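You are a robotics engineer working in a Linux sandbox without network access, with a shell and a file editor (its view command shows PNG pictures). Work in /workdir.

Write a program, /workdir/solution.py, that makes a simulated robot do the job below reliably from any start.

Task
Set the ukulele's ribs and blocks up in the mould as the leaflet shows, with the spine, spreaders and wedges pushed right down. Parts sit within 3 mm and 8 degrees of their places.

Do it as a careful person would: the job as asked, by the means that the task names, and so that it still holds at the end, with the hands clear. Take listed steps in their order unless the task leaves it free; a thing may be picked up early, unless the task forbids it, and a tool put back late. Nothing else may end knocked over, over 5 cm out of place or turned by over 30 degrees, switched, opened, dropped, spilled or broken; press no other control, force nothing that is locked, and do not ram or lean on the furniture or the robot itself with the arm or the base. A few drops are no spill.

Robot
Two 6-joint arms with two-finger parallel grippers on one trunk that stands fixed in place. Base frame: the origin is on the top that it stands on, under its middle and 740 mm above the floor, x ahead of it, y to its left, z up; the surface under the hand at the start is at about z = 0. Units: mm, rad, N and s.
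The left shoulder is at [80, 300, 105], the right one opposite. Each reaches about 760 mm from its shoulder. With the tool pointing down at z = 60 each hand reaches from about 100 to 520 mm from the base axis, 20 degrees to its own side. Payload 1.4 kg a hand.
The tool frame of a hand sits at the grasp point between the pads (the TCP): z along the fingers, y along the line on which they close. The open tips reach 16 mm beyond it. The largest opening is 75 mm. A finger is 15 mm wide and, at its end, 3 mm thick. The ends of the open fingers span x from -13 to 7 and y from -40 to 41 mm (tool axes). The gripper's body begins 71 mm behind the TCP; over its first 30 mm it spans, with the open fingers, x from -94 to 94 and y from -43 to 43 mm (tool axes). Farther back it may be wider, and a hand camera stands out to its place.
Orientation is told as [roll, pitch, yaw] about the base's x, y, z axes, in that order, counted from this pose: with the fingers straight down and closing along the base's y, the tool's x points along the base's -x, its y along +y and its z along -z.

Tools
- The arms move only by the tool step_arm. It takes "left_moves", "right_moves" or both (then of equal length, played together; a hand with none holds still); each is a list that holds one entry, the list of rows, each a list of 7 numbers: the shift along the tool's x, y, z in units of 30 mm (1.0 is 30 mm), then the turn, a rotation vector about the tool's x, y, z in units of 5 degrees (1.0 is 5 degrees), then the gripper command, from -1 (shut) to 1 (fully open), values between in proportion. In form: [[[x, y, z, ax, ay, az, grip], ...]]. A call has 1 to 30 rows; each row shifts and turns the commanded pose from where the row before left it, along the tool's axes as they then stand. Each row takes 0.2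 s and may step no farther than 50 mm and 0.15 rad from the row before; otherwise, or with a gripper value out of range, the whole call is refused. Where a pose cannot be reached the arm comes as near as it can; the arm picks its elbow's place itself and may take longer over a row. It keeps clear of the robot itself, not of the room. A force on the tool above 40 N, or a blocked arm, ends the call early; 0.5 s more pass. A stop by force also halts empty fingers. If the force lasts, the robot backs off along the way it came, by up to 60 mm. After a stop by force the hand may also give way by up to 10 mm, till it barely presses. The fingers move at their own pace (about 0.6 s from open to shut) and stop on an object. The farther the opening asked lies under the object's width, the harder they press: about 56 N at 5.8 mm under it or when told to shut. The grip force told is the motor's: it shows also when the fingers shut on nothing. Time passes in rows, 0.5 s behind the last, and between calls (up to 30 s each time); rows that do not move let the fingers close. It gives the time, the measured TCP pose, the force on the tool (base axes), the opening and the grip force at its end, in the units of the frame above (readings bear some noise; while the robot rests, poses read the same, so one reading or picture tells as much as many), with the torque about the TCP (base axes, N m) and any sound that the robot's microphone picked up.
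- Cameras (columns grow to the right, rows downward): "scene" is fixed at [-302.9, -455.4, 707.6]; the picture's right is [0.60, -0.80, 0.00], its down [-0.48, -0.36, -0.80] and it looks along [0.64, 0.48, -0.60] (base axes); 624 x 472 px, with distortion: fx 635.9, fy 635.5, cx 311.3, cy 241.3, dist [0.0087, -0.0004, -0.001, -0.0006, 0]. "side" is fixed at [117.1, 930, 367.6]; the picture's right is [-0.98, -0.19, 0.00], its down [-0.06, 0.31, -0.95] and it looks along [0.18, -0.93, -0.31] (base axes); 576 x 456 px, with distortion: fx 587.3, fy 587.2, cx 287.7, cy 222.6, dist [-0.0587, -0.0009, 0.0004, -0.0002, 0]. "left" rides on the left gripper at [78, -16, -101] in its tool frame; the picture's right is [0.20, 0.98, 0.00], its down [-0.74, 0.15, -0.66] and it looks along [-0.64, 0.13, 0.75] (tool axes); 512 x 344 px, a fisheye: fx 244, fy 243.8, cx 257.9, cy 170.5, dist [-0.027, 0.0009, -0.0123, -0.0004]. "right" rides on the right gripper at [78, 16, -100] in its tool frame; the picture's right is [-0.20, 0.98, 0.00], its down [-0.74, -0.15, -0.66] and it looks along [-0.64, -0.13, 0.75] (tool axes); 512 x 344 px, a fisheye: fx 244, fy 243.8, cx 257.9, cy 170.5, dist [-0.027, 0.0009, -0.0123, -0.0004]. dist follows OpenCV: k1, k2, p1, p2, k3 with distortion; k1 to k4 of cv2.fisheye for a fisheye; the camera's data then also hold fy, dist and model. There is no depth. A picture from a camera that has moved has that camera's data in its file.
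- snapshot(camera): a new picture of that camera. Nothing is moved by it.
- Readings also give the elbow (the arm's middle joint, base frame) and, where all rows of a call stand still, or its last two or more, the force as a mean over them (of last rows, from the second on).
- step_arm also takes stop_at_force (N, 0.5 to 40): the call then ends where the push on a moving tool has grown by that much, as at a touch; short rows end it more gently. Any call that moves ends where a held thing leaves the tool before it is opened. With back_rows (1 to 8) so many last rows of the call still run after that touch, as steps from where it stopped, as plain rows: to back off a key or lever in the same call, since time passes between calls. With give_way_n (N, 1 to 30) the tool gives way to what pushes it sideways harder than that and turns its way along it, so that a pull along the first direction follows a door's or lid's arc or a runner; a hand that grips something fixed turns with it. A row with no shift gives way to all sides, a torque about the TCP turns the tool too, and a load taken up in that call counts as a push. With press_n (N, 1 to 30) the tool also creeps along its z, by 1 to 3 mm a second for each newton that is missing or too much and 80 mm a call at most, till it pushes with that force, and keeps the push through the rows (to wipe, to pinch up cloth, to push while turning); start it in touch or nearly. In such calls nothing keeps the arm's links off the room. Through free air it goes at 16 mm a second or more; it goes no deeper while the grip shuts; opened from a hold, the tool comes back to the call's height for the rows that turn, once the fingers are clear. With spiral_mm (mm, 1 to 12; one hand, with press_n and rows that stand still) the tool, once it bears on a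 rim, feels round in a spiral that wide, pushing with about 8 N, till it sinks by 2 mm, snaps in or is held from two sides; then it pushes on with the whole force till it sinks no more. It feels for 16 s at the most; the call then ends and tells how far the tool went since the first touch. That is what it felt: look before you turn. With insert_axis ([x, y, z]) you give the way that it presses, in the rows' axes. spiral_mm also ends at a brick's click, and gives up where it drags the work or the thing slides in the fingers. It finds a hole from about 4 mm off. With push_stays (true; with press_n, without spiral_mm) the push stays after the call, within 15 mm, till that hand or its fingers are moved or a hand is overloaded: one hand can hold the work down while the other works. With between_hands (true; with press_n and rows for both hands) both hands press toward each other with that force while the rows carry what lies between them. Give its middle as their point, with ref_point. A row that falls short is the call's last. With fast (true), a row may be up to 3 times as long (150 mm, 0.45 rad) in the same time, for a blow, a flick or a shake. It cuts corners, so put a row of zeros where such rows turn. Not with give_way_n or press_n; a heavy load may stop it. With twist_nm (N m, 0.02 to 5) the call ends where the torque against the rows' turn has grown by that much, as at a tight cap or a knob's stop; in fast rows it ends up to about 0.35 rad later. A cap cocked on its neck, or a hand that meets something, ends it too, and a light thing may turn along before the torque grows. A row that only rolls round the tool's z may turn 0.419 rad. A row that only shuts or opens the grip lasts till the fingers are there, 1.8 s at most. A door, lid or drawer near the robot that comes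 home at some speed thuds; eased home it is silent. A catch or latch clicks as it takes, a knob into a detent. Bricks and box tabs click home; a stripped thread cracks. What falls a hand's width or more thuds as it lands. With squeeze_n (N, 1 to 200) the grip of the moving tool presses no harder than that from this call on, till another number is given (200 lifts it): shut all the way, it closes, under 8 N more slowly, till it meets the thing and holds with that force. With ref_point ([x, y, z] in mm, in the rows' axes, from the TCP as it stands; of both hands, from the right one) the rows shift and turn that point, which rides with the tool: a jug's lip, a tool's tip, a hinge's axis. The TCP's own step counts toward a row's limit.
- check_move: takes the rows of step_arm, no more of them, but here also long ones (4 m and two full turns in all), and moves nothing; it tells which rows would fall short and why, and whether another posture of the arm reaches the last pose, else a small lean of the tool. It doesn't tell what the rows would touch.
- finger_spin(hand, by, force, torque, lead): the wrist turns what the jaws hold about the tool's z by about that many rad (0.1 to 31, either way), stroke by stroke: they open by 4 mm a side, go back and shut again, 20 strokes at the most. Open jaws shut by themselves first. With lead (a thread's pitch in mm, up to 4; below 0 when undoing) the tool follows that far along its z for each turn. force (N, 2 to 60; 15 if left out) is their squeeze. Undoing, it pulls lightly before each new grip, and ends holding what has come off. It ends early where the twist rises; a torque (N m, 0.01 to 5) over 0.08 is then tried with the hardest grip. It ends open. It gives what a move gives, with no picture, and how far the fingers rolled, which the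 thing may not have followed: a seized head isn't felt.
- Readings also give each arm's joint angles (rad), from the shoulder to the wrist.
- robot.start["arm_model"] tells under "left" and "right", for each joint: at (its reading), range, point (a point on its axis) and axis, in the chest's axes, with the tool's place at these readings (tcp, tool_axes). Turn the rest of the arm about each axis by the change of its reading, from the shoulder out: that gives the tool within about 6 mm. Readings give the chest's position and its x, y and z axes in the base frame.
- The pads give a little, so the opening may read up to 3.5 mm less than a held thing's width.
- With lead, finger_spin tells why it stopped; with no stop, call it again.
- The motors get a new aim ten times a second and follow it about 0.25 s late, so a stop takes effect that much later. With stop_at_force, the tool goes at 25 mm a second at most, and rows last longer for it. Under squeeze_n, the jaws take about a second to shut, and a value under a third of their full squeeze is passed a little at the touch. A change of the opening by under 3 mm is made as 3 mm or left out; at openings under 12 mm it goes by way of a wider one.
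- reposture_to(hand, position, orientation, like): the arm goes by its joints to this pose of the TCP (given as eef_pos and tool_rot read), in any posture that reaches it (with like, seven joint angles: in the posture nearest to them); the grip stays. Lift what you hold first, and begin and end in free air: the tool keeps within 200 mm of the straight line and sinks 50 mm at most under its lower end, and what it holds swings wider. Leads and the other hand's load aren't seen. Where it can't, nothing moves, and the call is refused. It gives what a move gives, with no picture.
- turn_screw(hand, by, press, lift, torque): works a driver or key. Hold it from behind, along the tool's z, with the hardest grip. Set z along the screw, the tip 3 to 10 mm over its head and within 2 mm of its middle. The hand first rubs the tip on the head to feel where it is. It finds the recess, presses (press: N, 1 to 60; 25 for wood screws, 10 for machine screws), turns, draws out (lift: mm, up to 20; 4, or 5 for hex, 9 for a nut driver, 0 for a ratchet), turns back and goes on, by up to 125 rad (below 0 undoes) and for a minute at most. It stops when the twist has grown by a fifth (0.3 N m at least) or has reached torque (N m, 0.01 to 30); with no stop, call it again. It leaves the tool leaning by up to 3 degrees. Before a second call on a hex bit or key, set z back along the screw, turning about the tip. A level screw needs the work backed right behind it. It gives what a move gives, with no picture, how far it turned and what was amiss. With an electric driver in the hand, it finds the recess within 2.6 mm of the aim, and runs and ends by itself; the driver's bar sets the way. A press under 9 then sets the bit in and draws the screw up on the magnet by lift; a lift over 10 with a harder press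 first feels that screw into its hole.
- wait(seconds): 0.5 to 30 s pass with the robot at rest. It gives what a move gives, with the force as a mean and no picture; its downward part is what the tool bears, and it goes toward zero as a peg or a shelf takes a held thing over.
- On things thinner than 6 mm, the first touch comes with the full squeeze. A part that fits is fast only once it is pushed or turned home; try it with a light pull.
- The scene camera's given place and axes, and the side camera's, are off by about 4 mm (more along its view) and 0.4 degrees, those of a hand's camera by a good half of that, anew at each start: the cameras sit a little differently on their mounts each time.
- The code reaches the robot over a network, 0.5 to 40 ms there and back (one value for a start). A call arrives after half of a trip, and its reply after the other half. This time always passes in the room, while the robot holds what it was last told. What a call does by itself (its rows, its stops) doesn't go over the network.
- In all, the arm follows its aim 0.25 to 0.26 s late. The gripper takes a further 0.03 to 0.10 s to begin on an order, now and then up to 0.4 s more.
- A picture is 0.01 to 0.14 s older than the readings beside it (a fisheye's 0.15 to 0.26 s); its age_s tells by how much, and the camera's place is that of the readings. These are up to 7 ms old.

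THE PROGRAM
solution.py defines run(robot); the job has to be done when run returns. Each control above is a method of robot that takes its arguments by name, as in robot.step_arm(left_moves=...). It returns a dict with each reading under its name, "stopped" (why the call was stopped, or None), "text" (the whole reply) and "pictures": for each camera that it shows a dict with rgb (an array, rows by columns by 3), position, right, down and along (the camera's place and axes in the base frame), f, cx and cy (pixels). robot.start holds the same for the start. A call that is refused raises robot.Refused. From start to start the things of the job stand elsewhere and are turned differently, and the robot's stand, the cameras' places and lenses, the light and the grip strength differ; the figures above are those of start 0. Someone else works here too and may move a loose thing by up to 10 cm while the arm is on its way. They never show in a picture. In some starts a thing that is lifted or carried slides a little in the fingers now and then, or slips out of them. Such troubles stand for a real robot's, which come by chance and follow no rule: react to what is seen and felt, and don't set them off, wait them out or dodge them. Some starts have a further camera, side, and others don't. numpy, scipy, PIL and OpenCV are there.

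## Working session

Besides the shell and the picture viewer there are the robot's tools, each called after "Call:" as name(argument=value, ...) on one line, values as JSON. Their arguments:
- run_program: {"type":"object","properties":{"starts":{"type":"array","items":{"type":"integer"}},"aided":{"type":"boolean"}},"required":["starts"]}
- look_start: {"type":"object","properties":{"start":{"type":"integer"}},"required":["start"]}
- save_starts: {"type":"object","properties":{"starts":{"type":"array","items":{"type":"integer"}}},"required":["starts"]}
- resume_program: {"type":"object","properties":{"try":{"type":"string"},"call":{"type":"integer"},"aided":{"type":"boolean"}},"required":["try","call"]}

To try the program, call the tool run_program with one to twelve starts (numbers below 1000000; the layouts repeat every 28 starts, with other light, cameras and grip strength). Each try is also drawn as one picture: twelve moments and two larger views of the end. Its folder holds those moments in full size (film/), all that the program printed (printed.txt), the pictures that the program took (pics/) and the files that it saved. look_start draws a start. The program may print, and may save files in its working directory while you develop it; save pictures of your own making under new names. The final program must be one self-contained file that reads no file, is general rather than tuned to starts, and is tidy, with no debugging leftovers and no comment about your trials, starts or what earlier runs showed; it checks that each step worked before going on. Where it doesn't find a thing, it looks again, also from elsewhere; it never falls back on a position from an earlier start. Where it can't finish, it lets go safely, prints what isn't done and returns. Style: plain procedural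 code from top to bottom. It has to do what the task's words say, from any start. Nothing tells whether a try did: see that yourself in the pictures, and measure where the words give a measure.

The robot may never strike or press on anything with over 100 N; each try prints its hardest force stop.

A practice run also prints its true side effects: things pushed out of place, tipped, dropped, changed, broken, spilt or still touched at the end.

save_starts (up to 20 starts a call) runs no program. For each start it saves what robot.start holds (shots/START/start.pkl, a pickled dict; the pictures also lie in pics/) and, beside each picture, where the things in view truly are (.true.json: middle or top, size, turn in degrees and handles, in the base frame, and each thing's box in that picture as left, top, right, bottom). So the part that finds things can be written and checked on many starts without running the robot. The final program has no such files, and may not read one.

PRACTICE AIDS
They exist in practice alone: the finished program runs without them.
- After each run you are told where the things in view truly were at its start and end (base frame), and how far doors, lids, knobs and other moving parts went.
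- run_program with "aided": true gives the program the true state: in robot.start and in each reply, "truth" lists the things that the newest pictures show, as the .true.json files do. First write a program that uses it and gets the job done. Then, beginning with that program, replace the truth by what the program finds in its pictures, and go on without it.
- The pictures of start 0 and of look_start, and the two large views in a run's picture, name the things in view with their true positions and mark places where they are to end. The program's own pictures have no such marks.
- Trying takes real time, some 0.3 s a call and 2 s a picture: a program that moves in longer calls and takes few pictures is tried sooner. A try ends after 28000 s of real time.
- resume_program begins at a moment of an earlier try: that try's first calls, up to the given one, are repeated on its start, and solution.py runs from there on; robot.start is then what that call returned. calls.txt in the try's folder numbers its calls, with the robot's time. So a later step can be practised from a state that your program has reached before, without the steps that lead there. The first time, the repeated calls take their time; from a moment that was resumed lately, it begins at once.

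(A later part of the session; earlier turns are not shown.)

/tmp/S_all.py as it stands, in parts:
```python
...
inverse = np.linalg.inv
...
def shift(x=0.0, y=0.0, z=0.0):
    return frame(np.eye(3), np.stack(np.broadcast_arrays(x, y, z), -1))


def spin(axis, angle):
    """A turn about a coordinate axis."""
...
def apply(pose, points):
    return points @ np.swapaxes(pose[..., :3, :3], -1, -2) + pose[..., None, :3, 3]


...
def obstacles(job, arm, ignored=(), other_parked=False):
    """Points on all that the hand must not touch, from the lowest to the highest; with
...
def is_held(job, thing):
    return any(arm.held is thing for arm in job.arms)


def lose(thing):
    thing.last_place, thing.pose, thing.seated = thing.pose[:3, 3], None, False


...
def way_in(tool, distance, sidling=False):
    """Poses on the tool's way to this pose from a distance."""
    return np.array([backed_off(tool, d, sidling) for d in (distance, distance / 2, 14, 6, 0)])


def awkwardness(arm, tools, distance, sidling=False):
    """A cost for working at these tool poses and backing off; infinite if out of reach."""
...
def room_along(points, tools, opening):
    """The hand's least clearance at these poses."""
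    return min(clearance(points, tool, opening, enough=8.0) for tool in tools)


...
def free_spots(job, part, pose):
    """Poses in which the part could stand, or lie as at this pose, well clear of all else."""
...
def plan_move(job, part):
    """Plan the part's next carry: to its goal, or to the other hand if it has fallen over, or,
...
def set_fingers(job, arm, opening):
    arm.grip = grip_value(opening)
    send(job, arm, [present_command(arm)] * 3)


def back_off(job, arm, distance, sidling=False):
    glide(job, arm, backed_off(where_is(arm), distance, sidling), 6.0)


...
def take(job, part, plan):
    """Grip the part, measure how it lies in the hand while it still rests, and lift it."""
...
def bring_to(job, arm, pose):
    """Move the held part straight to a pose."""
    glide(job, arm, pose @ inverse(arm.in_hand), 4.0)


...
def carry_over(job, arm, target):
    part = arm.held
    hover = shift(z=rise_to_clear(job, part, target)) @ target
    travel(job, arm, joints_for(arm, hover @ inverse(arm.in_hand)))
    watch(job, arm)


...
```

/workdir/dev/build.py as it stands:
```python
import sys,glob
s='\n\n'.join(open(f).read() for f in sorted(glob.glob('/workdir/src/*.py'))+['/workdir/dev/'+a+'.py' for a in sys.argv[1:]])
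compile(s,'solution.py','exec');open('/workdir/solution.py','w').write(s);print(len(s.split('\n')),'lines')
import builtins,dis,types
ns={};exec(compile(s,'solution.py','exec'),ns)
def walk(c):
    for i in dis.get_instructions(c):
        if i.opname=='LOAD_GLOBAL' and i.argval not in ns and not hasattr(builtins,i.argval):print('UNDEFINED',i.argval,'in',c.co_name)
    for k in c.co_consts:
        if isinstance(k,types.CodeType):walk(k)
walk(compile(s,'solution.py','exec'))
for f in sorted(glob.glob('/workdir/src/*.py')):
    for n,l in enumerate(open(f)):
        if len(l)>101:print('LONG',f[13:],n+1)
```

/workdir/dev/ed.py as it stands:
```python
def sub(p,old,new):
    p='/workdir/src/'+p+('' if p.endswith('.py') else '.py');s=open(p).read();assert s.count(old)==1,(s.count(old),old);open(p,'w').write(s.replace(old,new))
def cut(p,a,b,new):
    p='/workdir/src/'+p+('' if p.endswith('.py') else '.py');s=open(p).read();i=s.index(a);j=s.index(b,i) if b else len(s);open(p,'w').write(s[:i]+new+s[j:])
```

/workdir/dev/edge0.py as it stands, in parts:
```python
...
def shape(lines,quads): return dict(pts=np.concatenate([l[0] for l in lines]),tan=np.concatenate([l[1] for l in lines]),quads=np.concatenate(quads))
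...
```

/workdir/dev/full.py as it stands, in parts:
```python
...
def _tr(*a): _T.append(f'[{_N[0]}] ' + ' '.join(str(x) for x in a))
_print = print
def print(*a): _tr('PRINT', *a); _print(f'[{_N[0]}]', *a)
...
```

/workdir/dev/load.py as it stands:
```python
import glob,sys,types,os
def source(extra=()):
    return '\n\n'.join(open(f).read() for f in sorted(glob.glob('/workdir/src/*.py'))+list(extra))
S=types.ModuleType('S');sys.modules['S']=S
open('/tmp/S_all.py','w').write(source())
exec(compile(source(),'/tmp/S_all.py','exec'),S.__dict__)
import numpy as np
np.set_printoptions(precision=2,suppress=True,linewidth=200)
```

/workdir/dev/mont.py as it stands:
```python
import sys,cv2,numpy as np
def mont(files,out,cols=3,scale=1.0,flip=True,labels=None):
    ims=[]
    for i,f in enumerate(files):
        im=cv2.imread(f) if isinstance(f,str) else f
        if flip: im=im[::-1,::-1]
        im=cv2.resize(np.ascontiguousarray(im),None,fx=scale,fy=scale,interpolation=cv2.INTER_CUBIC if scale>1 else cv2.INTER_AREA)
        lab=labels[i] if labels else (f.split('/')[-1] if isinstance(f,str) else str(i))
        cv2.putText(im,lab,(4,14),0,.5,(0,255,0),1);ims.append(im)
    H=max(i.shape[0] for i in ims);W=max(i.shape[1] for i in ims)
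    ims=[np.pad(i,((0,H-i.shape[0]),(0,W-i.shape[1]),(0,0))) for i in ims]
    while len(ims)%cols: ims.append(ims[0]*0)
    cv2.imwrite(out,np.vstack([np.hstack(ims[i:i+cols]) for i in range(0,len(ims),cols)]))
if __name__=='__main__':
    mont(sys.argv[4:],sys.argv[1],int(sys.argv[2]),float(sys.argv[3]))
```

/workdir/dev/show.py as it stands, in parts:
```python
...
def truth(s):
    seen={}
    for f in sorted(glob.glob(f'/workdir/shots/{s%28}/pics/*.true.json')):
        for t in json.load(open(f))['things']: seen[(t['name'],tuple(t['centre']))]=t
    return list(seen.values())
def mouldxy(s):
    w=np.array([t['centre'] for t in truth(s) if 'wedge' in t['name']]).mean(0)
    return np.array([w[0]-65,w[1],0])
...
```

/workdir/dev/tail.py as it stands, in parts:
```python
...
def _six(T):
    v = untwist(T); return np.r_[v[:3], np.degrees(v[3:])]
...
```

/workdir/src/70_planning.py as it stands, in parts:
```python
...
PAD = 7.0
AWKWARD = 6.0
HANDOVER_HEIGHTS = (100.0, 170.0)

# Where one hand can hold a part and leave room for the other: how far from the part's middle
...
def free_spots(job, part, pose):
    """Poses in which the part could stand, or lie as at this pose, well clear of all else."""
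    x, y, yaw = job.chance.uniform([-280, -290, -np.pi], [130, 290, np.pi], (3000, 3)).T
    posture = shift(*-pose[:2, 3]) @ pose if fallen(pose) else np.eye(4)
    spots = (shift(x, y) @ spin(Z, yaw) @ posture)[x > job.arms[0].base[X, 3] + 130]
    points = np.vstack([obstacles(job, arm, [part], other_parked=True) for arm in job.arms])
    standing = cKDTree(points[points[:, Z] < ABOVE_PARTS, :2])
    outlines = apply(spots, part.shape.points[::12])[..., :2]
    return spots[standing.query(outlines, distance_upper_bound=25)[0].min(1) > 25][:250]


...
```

Call:
resume_program(try="051_start147", call=479)

```text
start 147: the program ran to its end; ended at 928 s after 184 calls; force stops 0; side effects: none; picture: runs/052_start147/film.png
truly, at the start (base frame, mm): bent mahogany rib middle [366.0, -106.0, 28.0], turned -91.0 degrees; bent mahogany rib middle [360.0, 300.0, 28.0], turned 90.0 degrees; wide neck block middle [270.0, -35.0, 36.0], turned -81.0 degrees; narrow tail block middle [152.0, 313.0, 36.0], turned -24.0 degrees; notched spine middle [363.0, -184.0, 20.0], turned 4.0 degrees; long spreader middle [359.0, 375.0, 24.0], turned -6.0 degrees; short spreader middle [143.0, -127.0, 24.0], turned -18.0 degrees; medium spreader middle [178.0, 462.0, 24.0], turned -79.0 degrees; walnut wedge middle [425.0, -32.0, 48.0], turned 0.0 degrees; walnut wedge middle [425.0, 272.0, 48.0], turned 0.0 degrees; black jack socket middle [328.0, -435.0, 11.0], turned -90.0 degrees; brass saddle middle [328.0, 456.0, 7.0], turned -90.0 degrees; blue tone potentiometer middle [259.0, -435.0, 18.0], turned -90.0 degrees; brass thumb nut middle [278.0, 458.0, 5.0], turned -90.0 degrees; brass saddle middle [328.0, 504.0, 7.0], turned -90.0 degrees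; brass thumb nut middle [278.0, 507.0, 5.0], turned -90.0 degrees
truly, at the end (base frame, mm): bent mahogany rib middle [359.0, 80.0, 43.0], turned -90.0 degrees; bent mahogany rib middle [359.0, 160.0, 43.0], turned 90.0 degrees; wide neck block middle [466.0, 120.0, 46.0], turned -90.0 degrees; narrow tail block middle [252.0, 119.0, 46.0], turned 90.0 degrees; notched spine middle [360.0, 120.0, 30.0], turned 0.0 degrees; long spreader middle [300.0, 120.0, 39.0], turned -90.0 degrees; short spreader middle [382.0, 120.0, 39.0], turned -90.0 degrees; medium spreader middle [428.0, 120.0, 39.0], turned 90.0 degrees; walnut wedge middle [451.0, 119.0, 54.0], turned 0.0 degrees; walnut wedge middle [268.0, 119.0, 54.0], turned -1.0 degrees; large volume potentiometer middle [119.0, -435.0, 18.0], turned -90.0 degrees; large volume potentiometer middle [189.0, -435.0, 18.0], turned -90.0 degrees; blue tone potentiometer middle [259.0, -435.0, 18.0], turned -90.0 degrees; white spacer collar middle [227.0, 548.0, 4.0], turned -90.0 degrees; tapered control panel middle [120.0, -600.0, 11.0], turned -90.0 degrees; brass thumb nut middle [278.0, 458.0, 5.0], turned -90.0 degrees
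[663] All parts are in their places.
calls 663 cpu 43 t 927.8
```

```bash
cd /workdir; head -60 runs/052_start147/trace.txt | cut -c1-220; ls runs/052_start147/film
```

```text
[479] == checkpoint t 616.3 medium spreader
[479] FIND_AGAIN medium spreader
[488] FOUND [('medium spreader', (-180, 339, -60, 0.57)), ('neck wedge', (64, -152, 0, 0.0)), ('tail wedge', (65, 152, -180, 0.0)), ('wedge holder', (65, -152, -1, 0.58)), ('wedge holder', (65, 152, 91, 0.52))]
[491] PLAN medium spreader left cost 5.8 tilt 0 tcp [ 0.  13.  23.2] open 66 w 46.3 src [-180.  339.    9.   75.  -59.  -60.] tgt [-146. -222.    9.   10.  122.  122.]
[497]    sight medium spreader q0.64/227  -0.7   0.1   0.3  -0.1   0.1  -0.4 FREE
[503]    watch -248.4 339.7  39.0  10.2 -89.3   9.5 q0.00/0 FREE op45.8 [-1  0 -3] ih 
[503] TAKEN medium spreader off plan  -0.2  -0.1   0.1  -0.1   0.4   0.1 op 45.8
[506]    watch -219.8 -223.8  43.4 -62.2  74.4  61.6 q0.76/554 op45.8 [-2  3 -1] ih 
[508]    watch -211.8 -221.3   0.5 -62.8  73.7  62.3 q0.76/440 op45.8 [0 0 1] ih 
[510]    watch -210.7 -220.0   0.9 -62.7  72.9  62.4 q0.77/445 op45.8 [-2  5 -2] ih 
[512]    watch -211.4 -220.3   2.3 -62.6  72.8  62.4 q0.77/450 op45.8 [ 1 -1 -3] ih 
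[514]    watch -212.0 -221.0   2.1 -62.5  72.8  62.2 q0.76/448 op45.8 [ 3 -5  1] ih 
[518] LETGO q0.66/226 -145.6 -219.9   7.1  10.0 121.7 123.4
[518] == checkpoint t 693.3 medium spreader
[518] PLAN medium spreader right cost 2.9 tilt 8 tcp [-36.7  12.9  23.2] open 66 w 46.3 src [-146. -220.    9.    9.  122.  122.] tgt [-115.  186.  109.   -0.   -0. -154.]
[526]    sight medium spreader q0.70/154  -0.9   0.6  -1.3  -0.0   0.2  -0.3 fixed
[532]    watch -213.4 -217.1  36.5 -62.7  73.1  62.8 q0.74/583 op46.2 [ 1 -1 -3] ih 
[532] TAKEN medium spreader off plan   1.4  -0.5  -0.9   0.2   1.2   0.1 op 46.2
[532] HAND_OVER
[535]    watch -182.8 184.7  88.3  -0.9  -0.5 -64.3 q0.82/40 FREE op46.2 [-5 -8  1] ih 
[537] PLAN medium spreader left cost 3.5 tilt 16 tcp [32.5 -0.  40. ] open 36 w 16.0 src [-114.  185.  103.   -0.   -1. -154.] tgt [68.  0. 14.  0.  0. 90.]
[541]    sight medium spreader q0.61/172   1.7  -2.6  -1.1  -0.3   0.0   0.9 FREE
[552]    watch -183.6 180.6 132.2  -1.6  -0.1 -64.1 q0.67/789 op15.2 [-2  0 -4] ih 
[552] TAKEN medium spreader off plan   1.1  -0.4   0.2   0.3  -0.0   0.8 op 15.2
[554]    watch   3.2  -1.3  63.6  -1.3  -0.4  -1.3 q0.61/1186 op15.2 [-5  3 -3] ih   0.2   0.1  -0.2  -0.2   0.8  -0.7
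[554]   gate rise 54.8 aside [0. 0.]
[556]    watch  -0.1   0.8  59.3  -0.1  -0.1  -0.1 q0.61/1195 op15.2 [ 6 -2  1] ih 
[558]    watch  -1.2   0.6  46.3   0.2  -0.0   0.2 q0.62/1139 op15.2 [1 0 2] ih 
[558]   -> passed
[558]   gate rise 37.3 aside [0. 1.]
[560]    watch  -1.4   1.1  45.3   3.2   0.1   0.2 q0.61/1188 op15.2 [-7  3 -4] ih 
[562]    watch   1.1   1.7  38.2   4.0  -0.3  -0.5 q0.60/1171 op15.2 [ 1 -1  2] ih 
[566]    watch  -0.6  -0.5  23.8  -0.1   1.1  -0.2 q0.63/994 op15.2 [ 7 -2  1] ih 
[566]   -> passed
[566]   gate rise 17.3 aside [1.8 0. ]
[568]    watch   4.6  -0.1  24.7  -0.0  -6.8   0.0 q0.62/983 op15.2 [ 6 -1  1] ih 
[570]    watch   4.7  -0.0  17.0  -0.1  -7.1   0.1 q0.64/918 op15.2 [ 6 -1  2] ih 
[574]    watch  -1.2   0.8   3.6  -0.2   0.5   0.1 q0.65/848 op15.2 [-5  0 -3] ih 
[574]   -> passed
[578]    watch  -0.6  -0.4   0.2   0.2  -0.1  -0.4 q0.63/821 op15.2 [ 0  2 -2] ih 
[581] LETGO q0.80/78  67.6  -0.6  14.6   0.2  -0.0  89.0
[581]   check medium spreader q0.80/78  -0.9  -0.6   0.2   0.1   0.1  -1.0
[581] SEATED medium spreader  -0.9  -0.6   0.0   0.0   0.0  -1.0 t 815.5
[581] == checkpoint t 815.5 neck wedge
[581] PLAN neck wedge left cost 3.2 tilt 28 tcp [-7.2  0.  85.9] open 34 w 14.0 src [  64. -152.    4.   -0.   -0.    0.] tgt [91.  0. 10.  0.  0.  0.]
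[585]    sight neck wedge q0.59/82  -0.3  -0.2  -0.2   0.1   0.0   0.1 fixed
[591]    watch -26.5 -151.7  39.3   0.2  -0.3  -0.2 q0.71/681 op13.0 [-6  7 -4] ih 
[591] TAKEN neck wedge off plan  -2.1   0.2  -3.4   0.2   0.5  -0.3 op 13.0
[593]    watch   3.9   6.8  77.8   0.8  -0.8   0.2 q0.72/368 op13.0 [0 0 1] ih   2.9   0.6  -0.6   0.4  -1.2  -0.3
[593]   gate rise 71.4 aside [-4.  0.]
[595]    watch  -2.6  -0.9  77.5  -0.3  -0.4   0.4 q0.69/429 op13.0 [ 4 -3  2] ih 
[597]    watch  -5.2  -0.9  66.7   0.1  -0.1  -0.0 q0.69/498 op13.0 [ 6 -3  3] ih 
[597]   -> passed
[597]   gate rise 39.6 aside [0.5 2. ]
[599]    watch  -1.1   1.2  42.3   6.2  -2.7  -0.1 q0.67/589 op13.0 [1 0 3] ih 
[601]    watch   0.6   1.6  41.3   6.3  -2.9  -0.2 q0.67/576 op13.0 [ 3 -3  1] ih 
[603]    watch   3.2   1.5  35.2   5.8  -3.3  -0.4 q0.62/588 op13.0 [ 3 -5  4] ih 
[603]   -> passed
[603]   gate rise 4.8 aside [0.  2.2]
[605]    watch  -0.9   4.2   8.5  11.3   0.2   0.1 q0.62/677 op13.0 [-5  6 -2] ih 
00_0s.png
01_34s.png
02_65s.png
03_115s.png
04_185s.png
05_231s.png
06_294s.png
07_368s.png
08_458s.png
09_639s.png
10_792s.png
11_928s.png
```

View /workdir/runs/052_start147/film.png

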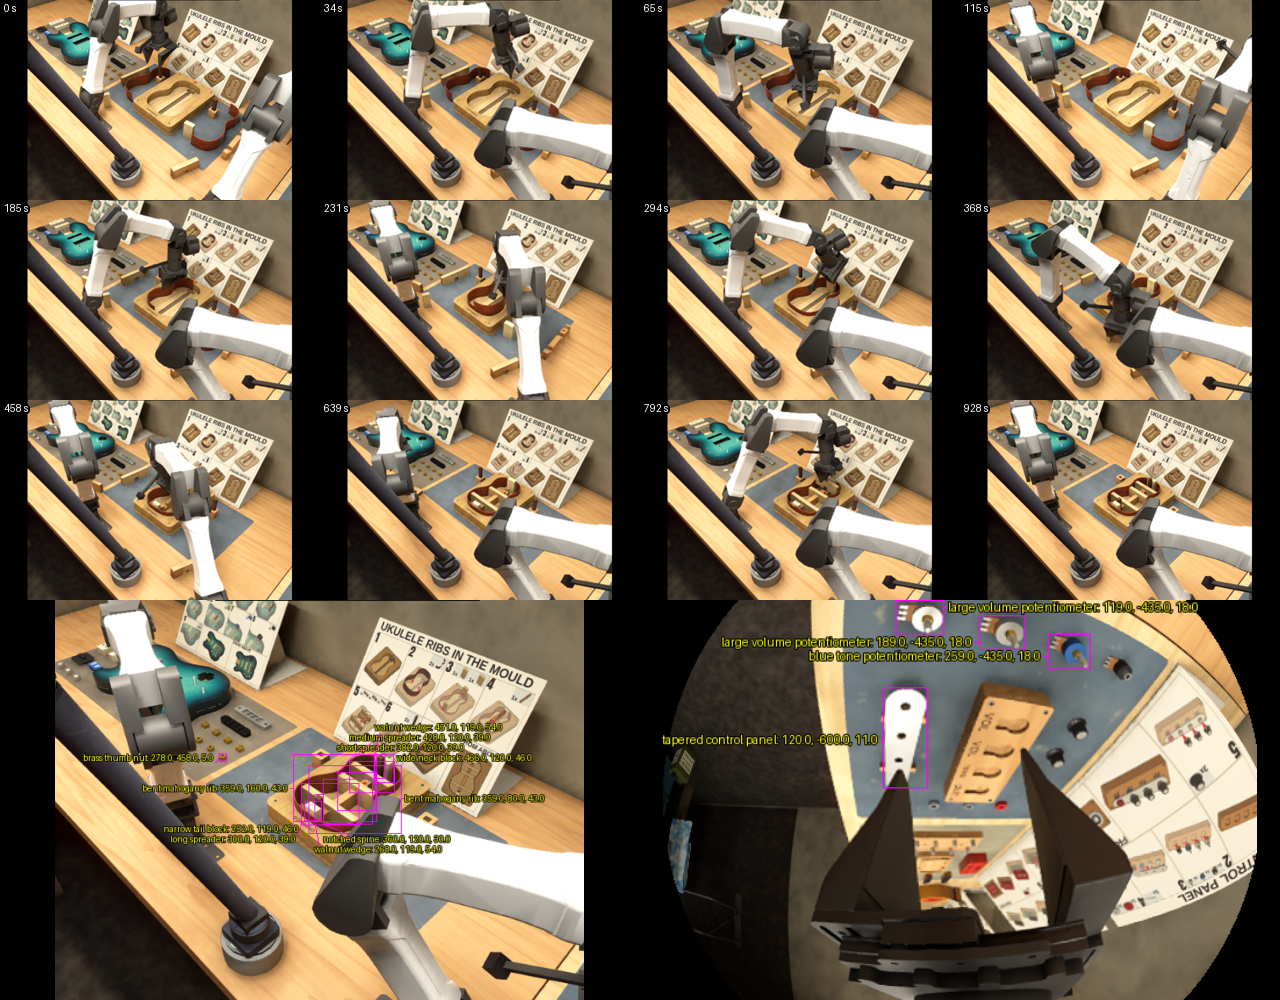

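```bash
cd /workdir/dev; cat > t63.py <<'E'
from show import *
own=('rib','neck block','tail block','spine','spreader','wedge')
for s in range(28):
    m=mouldxy(s);T=truth(s)
    o=[(np.array(t['centre'])-m,t['name']) for t in T if not any(k in t['name'] for k in own)]
    L=sorted([(c[1],c[0],n) for c,n in o if c[1]>0])[:1];R=sorted([(-c[1],c[0],n) for c,n in o if c[1]<0])[:1]
    ys=[t['centre'][1]-m[1] for t in T if any(k in t['name'] for k in own)]
    print(s,m[:2],'own',round(min(ys)),round(max(ys)),'L',[(round(a),round(b),n[:14]) for a,b,n in L],'R',[(round(a),round(b),n[:14]) for a,b,n in R])
E
python3 t63.py
```

```text
0 [310. 120.] own -335 283 L [(336, -32, 'brass saddle')] R [(12, 260, 'leaflet')]
1 [360. -30.] own -365 273 L [(336, -32, 'brass saddle')] R []
2 [310.  20.] own -325 288 L [(336, -32, 'brass saddle')] R []
3 [ 360. -230.] own -328 299 L [(420, 20, 'black tailpiec')] R []
4 [310.  20.] own -371 290 L [(336, -32, 'brass saddle')] R []
5 [360. -30.] own -371 277 L [(336, -32, 'brass saddle')] R []
6 [360. 120.] own -332 294 L [(336, -32, 'brass saddle')] R [(555, -101, 'blue tone pote')]
7 [360. 120.] own -304 342 L [(336, -32, 'brass saddle')] R [(555, -101, 'blue tone pote')]
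8 [ 360. -130.] own -355 264 L [(336, -32, 'brass saddle')] R []
9 [360. 120.] own -291 324 L [(336, -32, 'brass saddle')] R [(555, -101, 'blue tone pote')]
10 [ 360. -130.] own -339 302 L [(336, -32, 'brass saddle')] R []
11 [360. 120.] own -332 296 L [(336, -32, 'brass saddle')] R [(555, -101, 'blue tone pote')]
12 [360.  70.] own -312 340 L [(336, -32, 'brass saddle')] R []
13 [360. 120.] own -271 289 L [(46, 272, 'leaflet')] R [(555, -101, 'blue tone pote')]
14 [310. 120.] own -337 293 L [(14, 265, 'leaflet')] R [(555, -101, 'blue tone pote')]
15 [260.  70.] own -333 257 L [(336, -32, 'brass saddle')] R []
16 [360. 120.] own -327 274 L [(336, -32, 'brass saddle')] R [(555, -101, 'blue tone pote')]
17 [360. 120.] own -299 279 L [(336, -32, 'brass saddle')] R []
18 [360.  70.] own -359 308 L [(336, -32, 'brass saddle')] R [(555, -32, 'black jack soc')]
19 [360. -30.] own -328 287 L [(336, -32, 'brass saddle')] R []
20 [360.  70.] own -288 283 L [(336, -32, 'brass saddle')] R []
21 [360.  70.] own -326 275 L [(336, -32, 'brass saddle')] R []
22 [360.  70.] own -369 311 L [(336, -32, 'brass saddle')] R []
23 [360.  70.] own -315 307 L [(336, -32, 'brass saddle')] R []
24 [360.  70.] own -287 296 L [(336, -32, 'brass saddle')] R []
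25 [360.  70.] own -328 299 L [(336, -32, 'brass saddle')] R [(555, -32, 'black jack soc')]
26 [360. -30.] own -303 286 L [(336, -32, 'brass saddle')] R []
27 [ 360. -130.] own -304 269 L [(336, -32, 'brass saddle')] R []
```

```bash
cat > /tmp/e1.py <<'E'
from ed import *
sub('70_planning','''    return spots[standing.query(outlines, distance_upper_bound=25)[0].min(1) > 25][:250]''','''    clear = standing.query(outlines, distance_upper_bound=25)[0].min(1) > 25
    return spots[clear & (np.abs(outlines[..., Y]).max(1) < PUT_DOWN_SIDE)][:250]''')
sub('70_planning','''AWKWARD = 6.0
''','''AWKWARD = 6.0
PUT_DOWN_SIDE = 305.0
''')
E
cd /workdir/dev; PYTHONPATH=.:$PYTHONPATH python3 /tmp/e1.py
cat > probe.py <<'E'
# ---- dev: lay each part on its side first, to exercise the recovery ----
_advance2 = advance; _laid = set()
def advance(job, part):
    if part.kind != 'rib' and part.name not in _laid and part.name != 'short spreader' and part.name != 'medium spreader' and not is_held(job, part) and part.pose is not None:
        _laid.add(part.name)
        take(job, part, plan_move(job, part)); arm = part.plan.arm
        hold = inverse(arm.in_hand); best = None
        spots = free_spots(job, part, part.goal); P = obstacles(job, arm); tree = cKDTree(P[P[:, 2] < 100, :2])
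        for way in (1, -1):
            tip = shift(z=10) @ spin(X, way * 0.55)
            c = awkwardness(arm, spots @ tip @ hold, 45.0)
            H = np.ptp(part.shape.points[:, 2])
            land = apply(spots @ shift(0, -way * 12) @ spin(X, way * np.pi / 2), part.shape.points[::10])[..., :2]
            ok = (tree.query(land)[0].min(1) > 25) & (np.abs(land[..., 1]).max(1) < 300)
            for k in np.flatnonzero(ok & (c < 0.5)):
                if room_along(P, way_in(spots[k] @ tip @ hold, 45), 70) > 6 and best is None: best = spots[k] @ tip
        if best is not None:
            carry_over(job, arm, best); bring_to(job, arm, best); part.pose = best; arm.held = None
            set_fingers(job, arm, 70); back_off(job, arm, 60); lose(part); _tr('LAID', part.name, _six(best).round())
            _print('laid', part.name)
    _advance2(job, part)
E
cd ..; ls runs/051_start140/ck_* runs/051_start145/ck_* | grep neck_block; python3 dev/build.py tail full probe
```

```text
runs/051_start140/ck_0116_neck_block.pkl
runs/051_start145/ck_0122_neck_block.pkl
2341 lines
```

```bash
cd /workdir/dev; (timeout 560 python3 t24.py $(seq 0 13) > /tmp/a.txt 2>&1 & timeout 560 python3 t24.py $(seq 14 27) > /tmp/b.txt 2>&1; wait); cat /tmp/a.txt /tmp/b.txt | cut -c1-200
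```

```text
0 [310. 120.] l1.8/0 r2.6/-16 l3.6/-8 l7.2/8 r3.7/-28 l2.0/0 l5.1/-36 l2.4/-8 l2.7/-16 l3.5/-24 25s
1 [360. -30.] l2.2/-8 r2.2/-8 r5.2/8> r3.4/-28 r2.6/-8 r1.2/-8 l2.3/-8 r2.3/-8 r2.9/-16 l4.0/-40 r3.5/-24 20s
2 [310.  20.] l1.8/0 r2.2/-8 l3.7/-24 r2.6/0 r1.2/-8 l2.1/0 r5.1/-8 l5.0/16> l2.4/-8 l3.0/-24 r3.8/-28 20s
3 [ 360. -230.] r1.8/0 r1.8/0 r2.8/-16 r2.4/0 r1.1/0 l3.7/-36 r2.3/-8 r2.4/-8 r2.6/-16 r3.3/-8 13s
4 [310.  20.] l1.8/0 r2.2/-8 l3.1/-24 l2.1/0 r3.3/0> r1.2/-8 l2.3/-8 r3.4/-8 l2.9/-16 l3.0/-24 r3.8/-28 11s
5 [360. -30.] l2.2/-8 r2.2/-8 r3.4/-28 r1.9/0 r1.2/-8 l2.3/-8 r2.3/-8 l6.3/8> r2.8/-16 l4.0/-40 r3.5/-24 126s
6 [360. 120.] l1.8/0 r2.8/-16 l2.8/-16 l14.6/28s> l1.7/0 r3.3/0> l1.2/-8 l2.3/-8 l2.4/-8 l2.4/-8 l3.0/-24 l3.8/-28 33s
7 [360. 120.] l1.8/0 r2.8/-16 l2.8/-16 l13.6/24> l1.7/0 r4.7/-32 l2.0/0 l2.6/0 l2.4/-8 l3.0/-24 l3.8/-28 34s
8 [ 360. -130.] l2.6/-16 r2.1/0 r2.8/-16 r3.2/-24 r3.3/0> r1.2/0 l2.5/-16 r2.6/-8 r2.4/-8 r3.2/-28 r3.3/-16 12s
9 [360. 120.] l1.8/0 r2.8/-16 l2.8/-16 l16.3/28s> l1.7/0 l3.8/-28 l2.3/-8 l3.3/-16 l2.4/-8 l3.0/-24 l3.8/-28 71s
10 [ 360. -130.] l2.6/-16 r2.1/0 r4.6/0> r2.8/-16 r1.7/0 r3.4/-8> r1.2/0 l2.5/-16 r2.3/-8 r2.4/-8 r3.2/-28 r3.3/-16 24s
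11 [360. 120.] l1.8/0 r2.8/-16 l2.8/-16 l2.0/0 r3.3/0> l1.2/-8 l2.2/-8 r4.7/-36 l2.4/-8 l3.0/-24 l3.8/-28 15s
12 [360.  70.] l1.8/0 r2.6/-16 l3.1/-24 l1.7/0 r3.3/0> l1.2/-8 l2.2/0 l2.8/-16 l3.5/-16 l3.0/-24 r4.1/-32 11s
13 [360. 120.] l1.8/0 r2.8/-16 l2.8/-16 l8.1/16> l1.7/0 r4.7/-32 l2.2/-8 l2.3/-8 l3.6/8 l3.0/-24 l3.8/-28 51s
14 [310. 120.] l1.8/0 r2.6/-16 l2.8/-16 l1.7/0 r3.2/0> l1.1/0 l2.0/0 r3.5/-28 l2.4/-8 l2.7/-16 l3.5/-24 11s
15 [260.  70.] l1.8/0 r2.2/-8 r3.5/-28 l2.0/0 r1.6/-16 l2.0/0 r6.0/16> r2.3/-8 l3.2/-8 l2.8/-16 l4.2/-24 28s
16 [360. 120.] l1.8/0 r2.8/-16 l3.1/-24 l2.5/0 r4.7/-32 l2.2/-8 r5.2/-36 l2.4/-8 l3.0/-24 l3.8/-28 19s
17 [360. 120.] l1.8/0 r3.8/-16 l3.2/-24 l1.7/0 r4.7/-32 l2.3/-8 r4.9/-36 l2.4/-8 l3.0/-24 l3.8/-28 12s
18 [360.  70.] l1.8/0 r2.6/-16 l3.1/-24 l9.3/32s> l1.7/0 r2.9/-24 l2.2/-8 r3.4/-16 l3.6/0 l3.0/-24 r4.1/-32 24s
19 [360. -30.] l2.2/-8 r2.2/-8 r3.4/-28 r1.9/0 r3.3/0> r1.2/-8 l2.3/-8 r5.3/16> r2.3/-8 l4.3/-32 l4.0/-40 r3.5/-24 21s
20 [360.  70.] l1.8/0 r2.8/-16 l3.1/-24 l1.7/0 r3.6/-16> l1.2/-8 l2.3/-8 l3.1/-16 l3.5/0 l3.0/-24 r4.1/-32 9s
21 [360.  70.] l1.8/0 r2.6/-16 l3.1/-24 l1.7/0 r3.3/0> l1.2/-8 l2.0/0 r3.9/-28 l3.6/0 l3.0/-24 r4.1/-32 11s
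22 [360.  70.] l1.8/0 r2.6/-16 l3.1/-24 l1.7/0 r2.9/-24 l2.2/-8 r3.3/-28 l2.8/-16 l3.0/-24 r4.1/-32 9s
23 [360.  70.] l1.8/0 r2.6/-16 l3.1/-24 l1.7/0 r3.3/0> l1.2/-8 l2.5/-16 l3.1/-16 l2.7/-8 l3.0/-24 r4.1/-32 10s
24 [360.  70.] l1.8/0 r2.6/-16 l3.1/-24 l1.7/0 r3.3/0> l1.2/-8 l2.0/0 l2.8/-16 l3.5/0 l3.0/-24 r4.1/-32 9s
25 [360.  70.] l1.8/0 r2.6/-16 l3.1/-24 l1.7/0 r3.3/0> l1.2/-8 l2.3/-8 r4.7/16> l2.3/-8 l2.8/-16 l3.0/-24 r4.1/-32 20s
26 [360. -30.] l2.2/-8 r2.2/-8 r4.0/-24 l2.7/-16 r1.2/-8 l2.3/-8 r2.8/-16 l5.0/16> r2.7/-16 l4.0/-40 r3.5/-24 16s
27 [ 360. -130.] l2.6/-16 r2.1/0 r2.8/-16 r1.7/0 r3.4/-8> r1.2/0 l2.5/-16 r2.4/0 r2.9/-8 r3.2/-28 r3.3/-16 10s
```

```bash
cd /workdir; printf '051_start140 116\n051_start145 122\n' >> dev/resume.txt
```

```text
(no output)
```

Call:
resume_program(try="051_start140", call=116)

```text
start 140: the program ran to its end; ended at 1435 s after 704 calls; force stops 0; side effects: none; picture: runs/053_start140/film.png
truly, at the start (base frame, mm): bent mahogany rib middle [310.0, -60.0, 28.0], turned -90.0 degrees; bent mahogany rib middle [308.0, 309.0, 28.0], turned 86.0 degrees; wide neck block middle [180.0, -42.0, 36.0], turned -94.0 degrees; narrow tail block middle [138.0, 227.0, 36.0], turned -104.0 degrees; notched spine middle [350.0, -200.0, 20.0], turned -11.0 degrees; long spreader middle [393.0, 399.0, 24.0], turned 168.0 degrees; short spreader middle [211.0, -215.0, 24.0], turned -125.0 degrees; medium spreader middle [210.0, 403.0, 24.0], turned 11.0 degrees; walnut wedge middle [375.0, -32.0, 48.0], turned 0.0 degrees; walnut wedge middle [375.0, 272.0, 48.0], turned 0.0 degrees; black jack socket middle [278.0, -435.0, 11.0], turned -90.0 degrees; brass saddle middle [278.0, 456.0, 7.0], turned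 -90.0 degrees; leaflet middle [570.0, 108.0, 133.0], turned -89.0 degrees; blue tone potentiometer middle [209.0, -435.0, 18.0], turned -90.0 degrees; brass thumb nut middle [228.0, 458.0, 5.0], turned -90.0 degrees; brass saddle middle [278.0, 504.0, 7.0], turned -90.0 degrees
truly, at the end (base frame, mm): bent mahogany rib middle [310.0, 80.0, 43.0], turned -90.0 degrees; bent mahogany rib middle [310.0, 160.0, 43.0], turned 90.0 degrees; wide neck block middle [416.0, 120.0, 46.0], turned 90.0 degrees; narrow tail block middle [202.0, 120.0, 46.0], turned 89.0 degrees; notched spine middle [310.0, 120.0, 30.0], turned 0.0 degrees; long spreader middle [250.0, 120.0, 39.0], turned -90.0 degrees; short spreader middle [332.0, 120.0, 39.0], turned -90.0 degrees; medium spreader middle [378.0, 120.0, 39.0], turned -90.0 degrees; walnut wedge middle [218.0, 121.0, 54.0], turned 179.0 degrees; walnut wedge middle [401.0, 120.0, 54.0], turned 0.0 degrees; large volume potentiometer middle [139.0, -435.0, 18.0], turned -90.0 degrees; large volume potentiometer middle [69.0, -435.0, 18.0], turned -90.0 degrees; blue tone potentiometer middle [209.0, -435.0, 18.0], turned -90.0 degrees; brass thumb nut middle [228.0, 458.0, 5.0], turned -90.0 degrees; brass thumb nut middle [228.0, 507.0, 5.0], turned -90.0 degrees; white spacer collar middle [177.0, 548.0, 4.0], turned -90.0 degrees
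laid neck block
laid tail block
laid long spreader
laid neck wedge
[672] Trouble while setting the neck wedge: it does not go right down.
laid tail wedge
[820] All parts are in their places.
calls 820 cpu 127 t 1435.2
```

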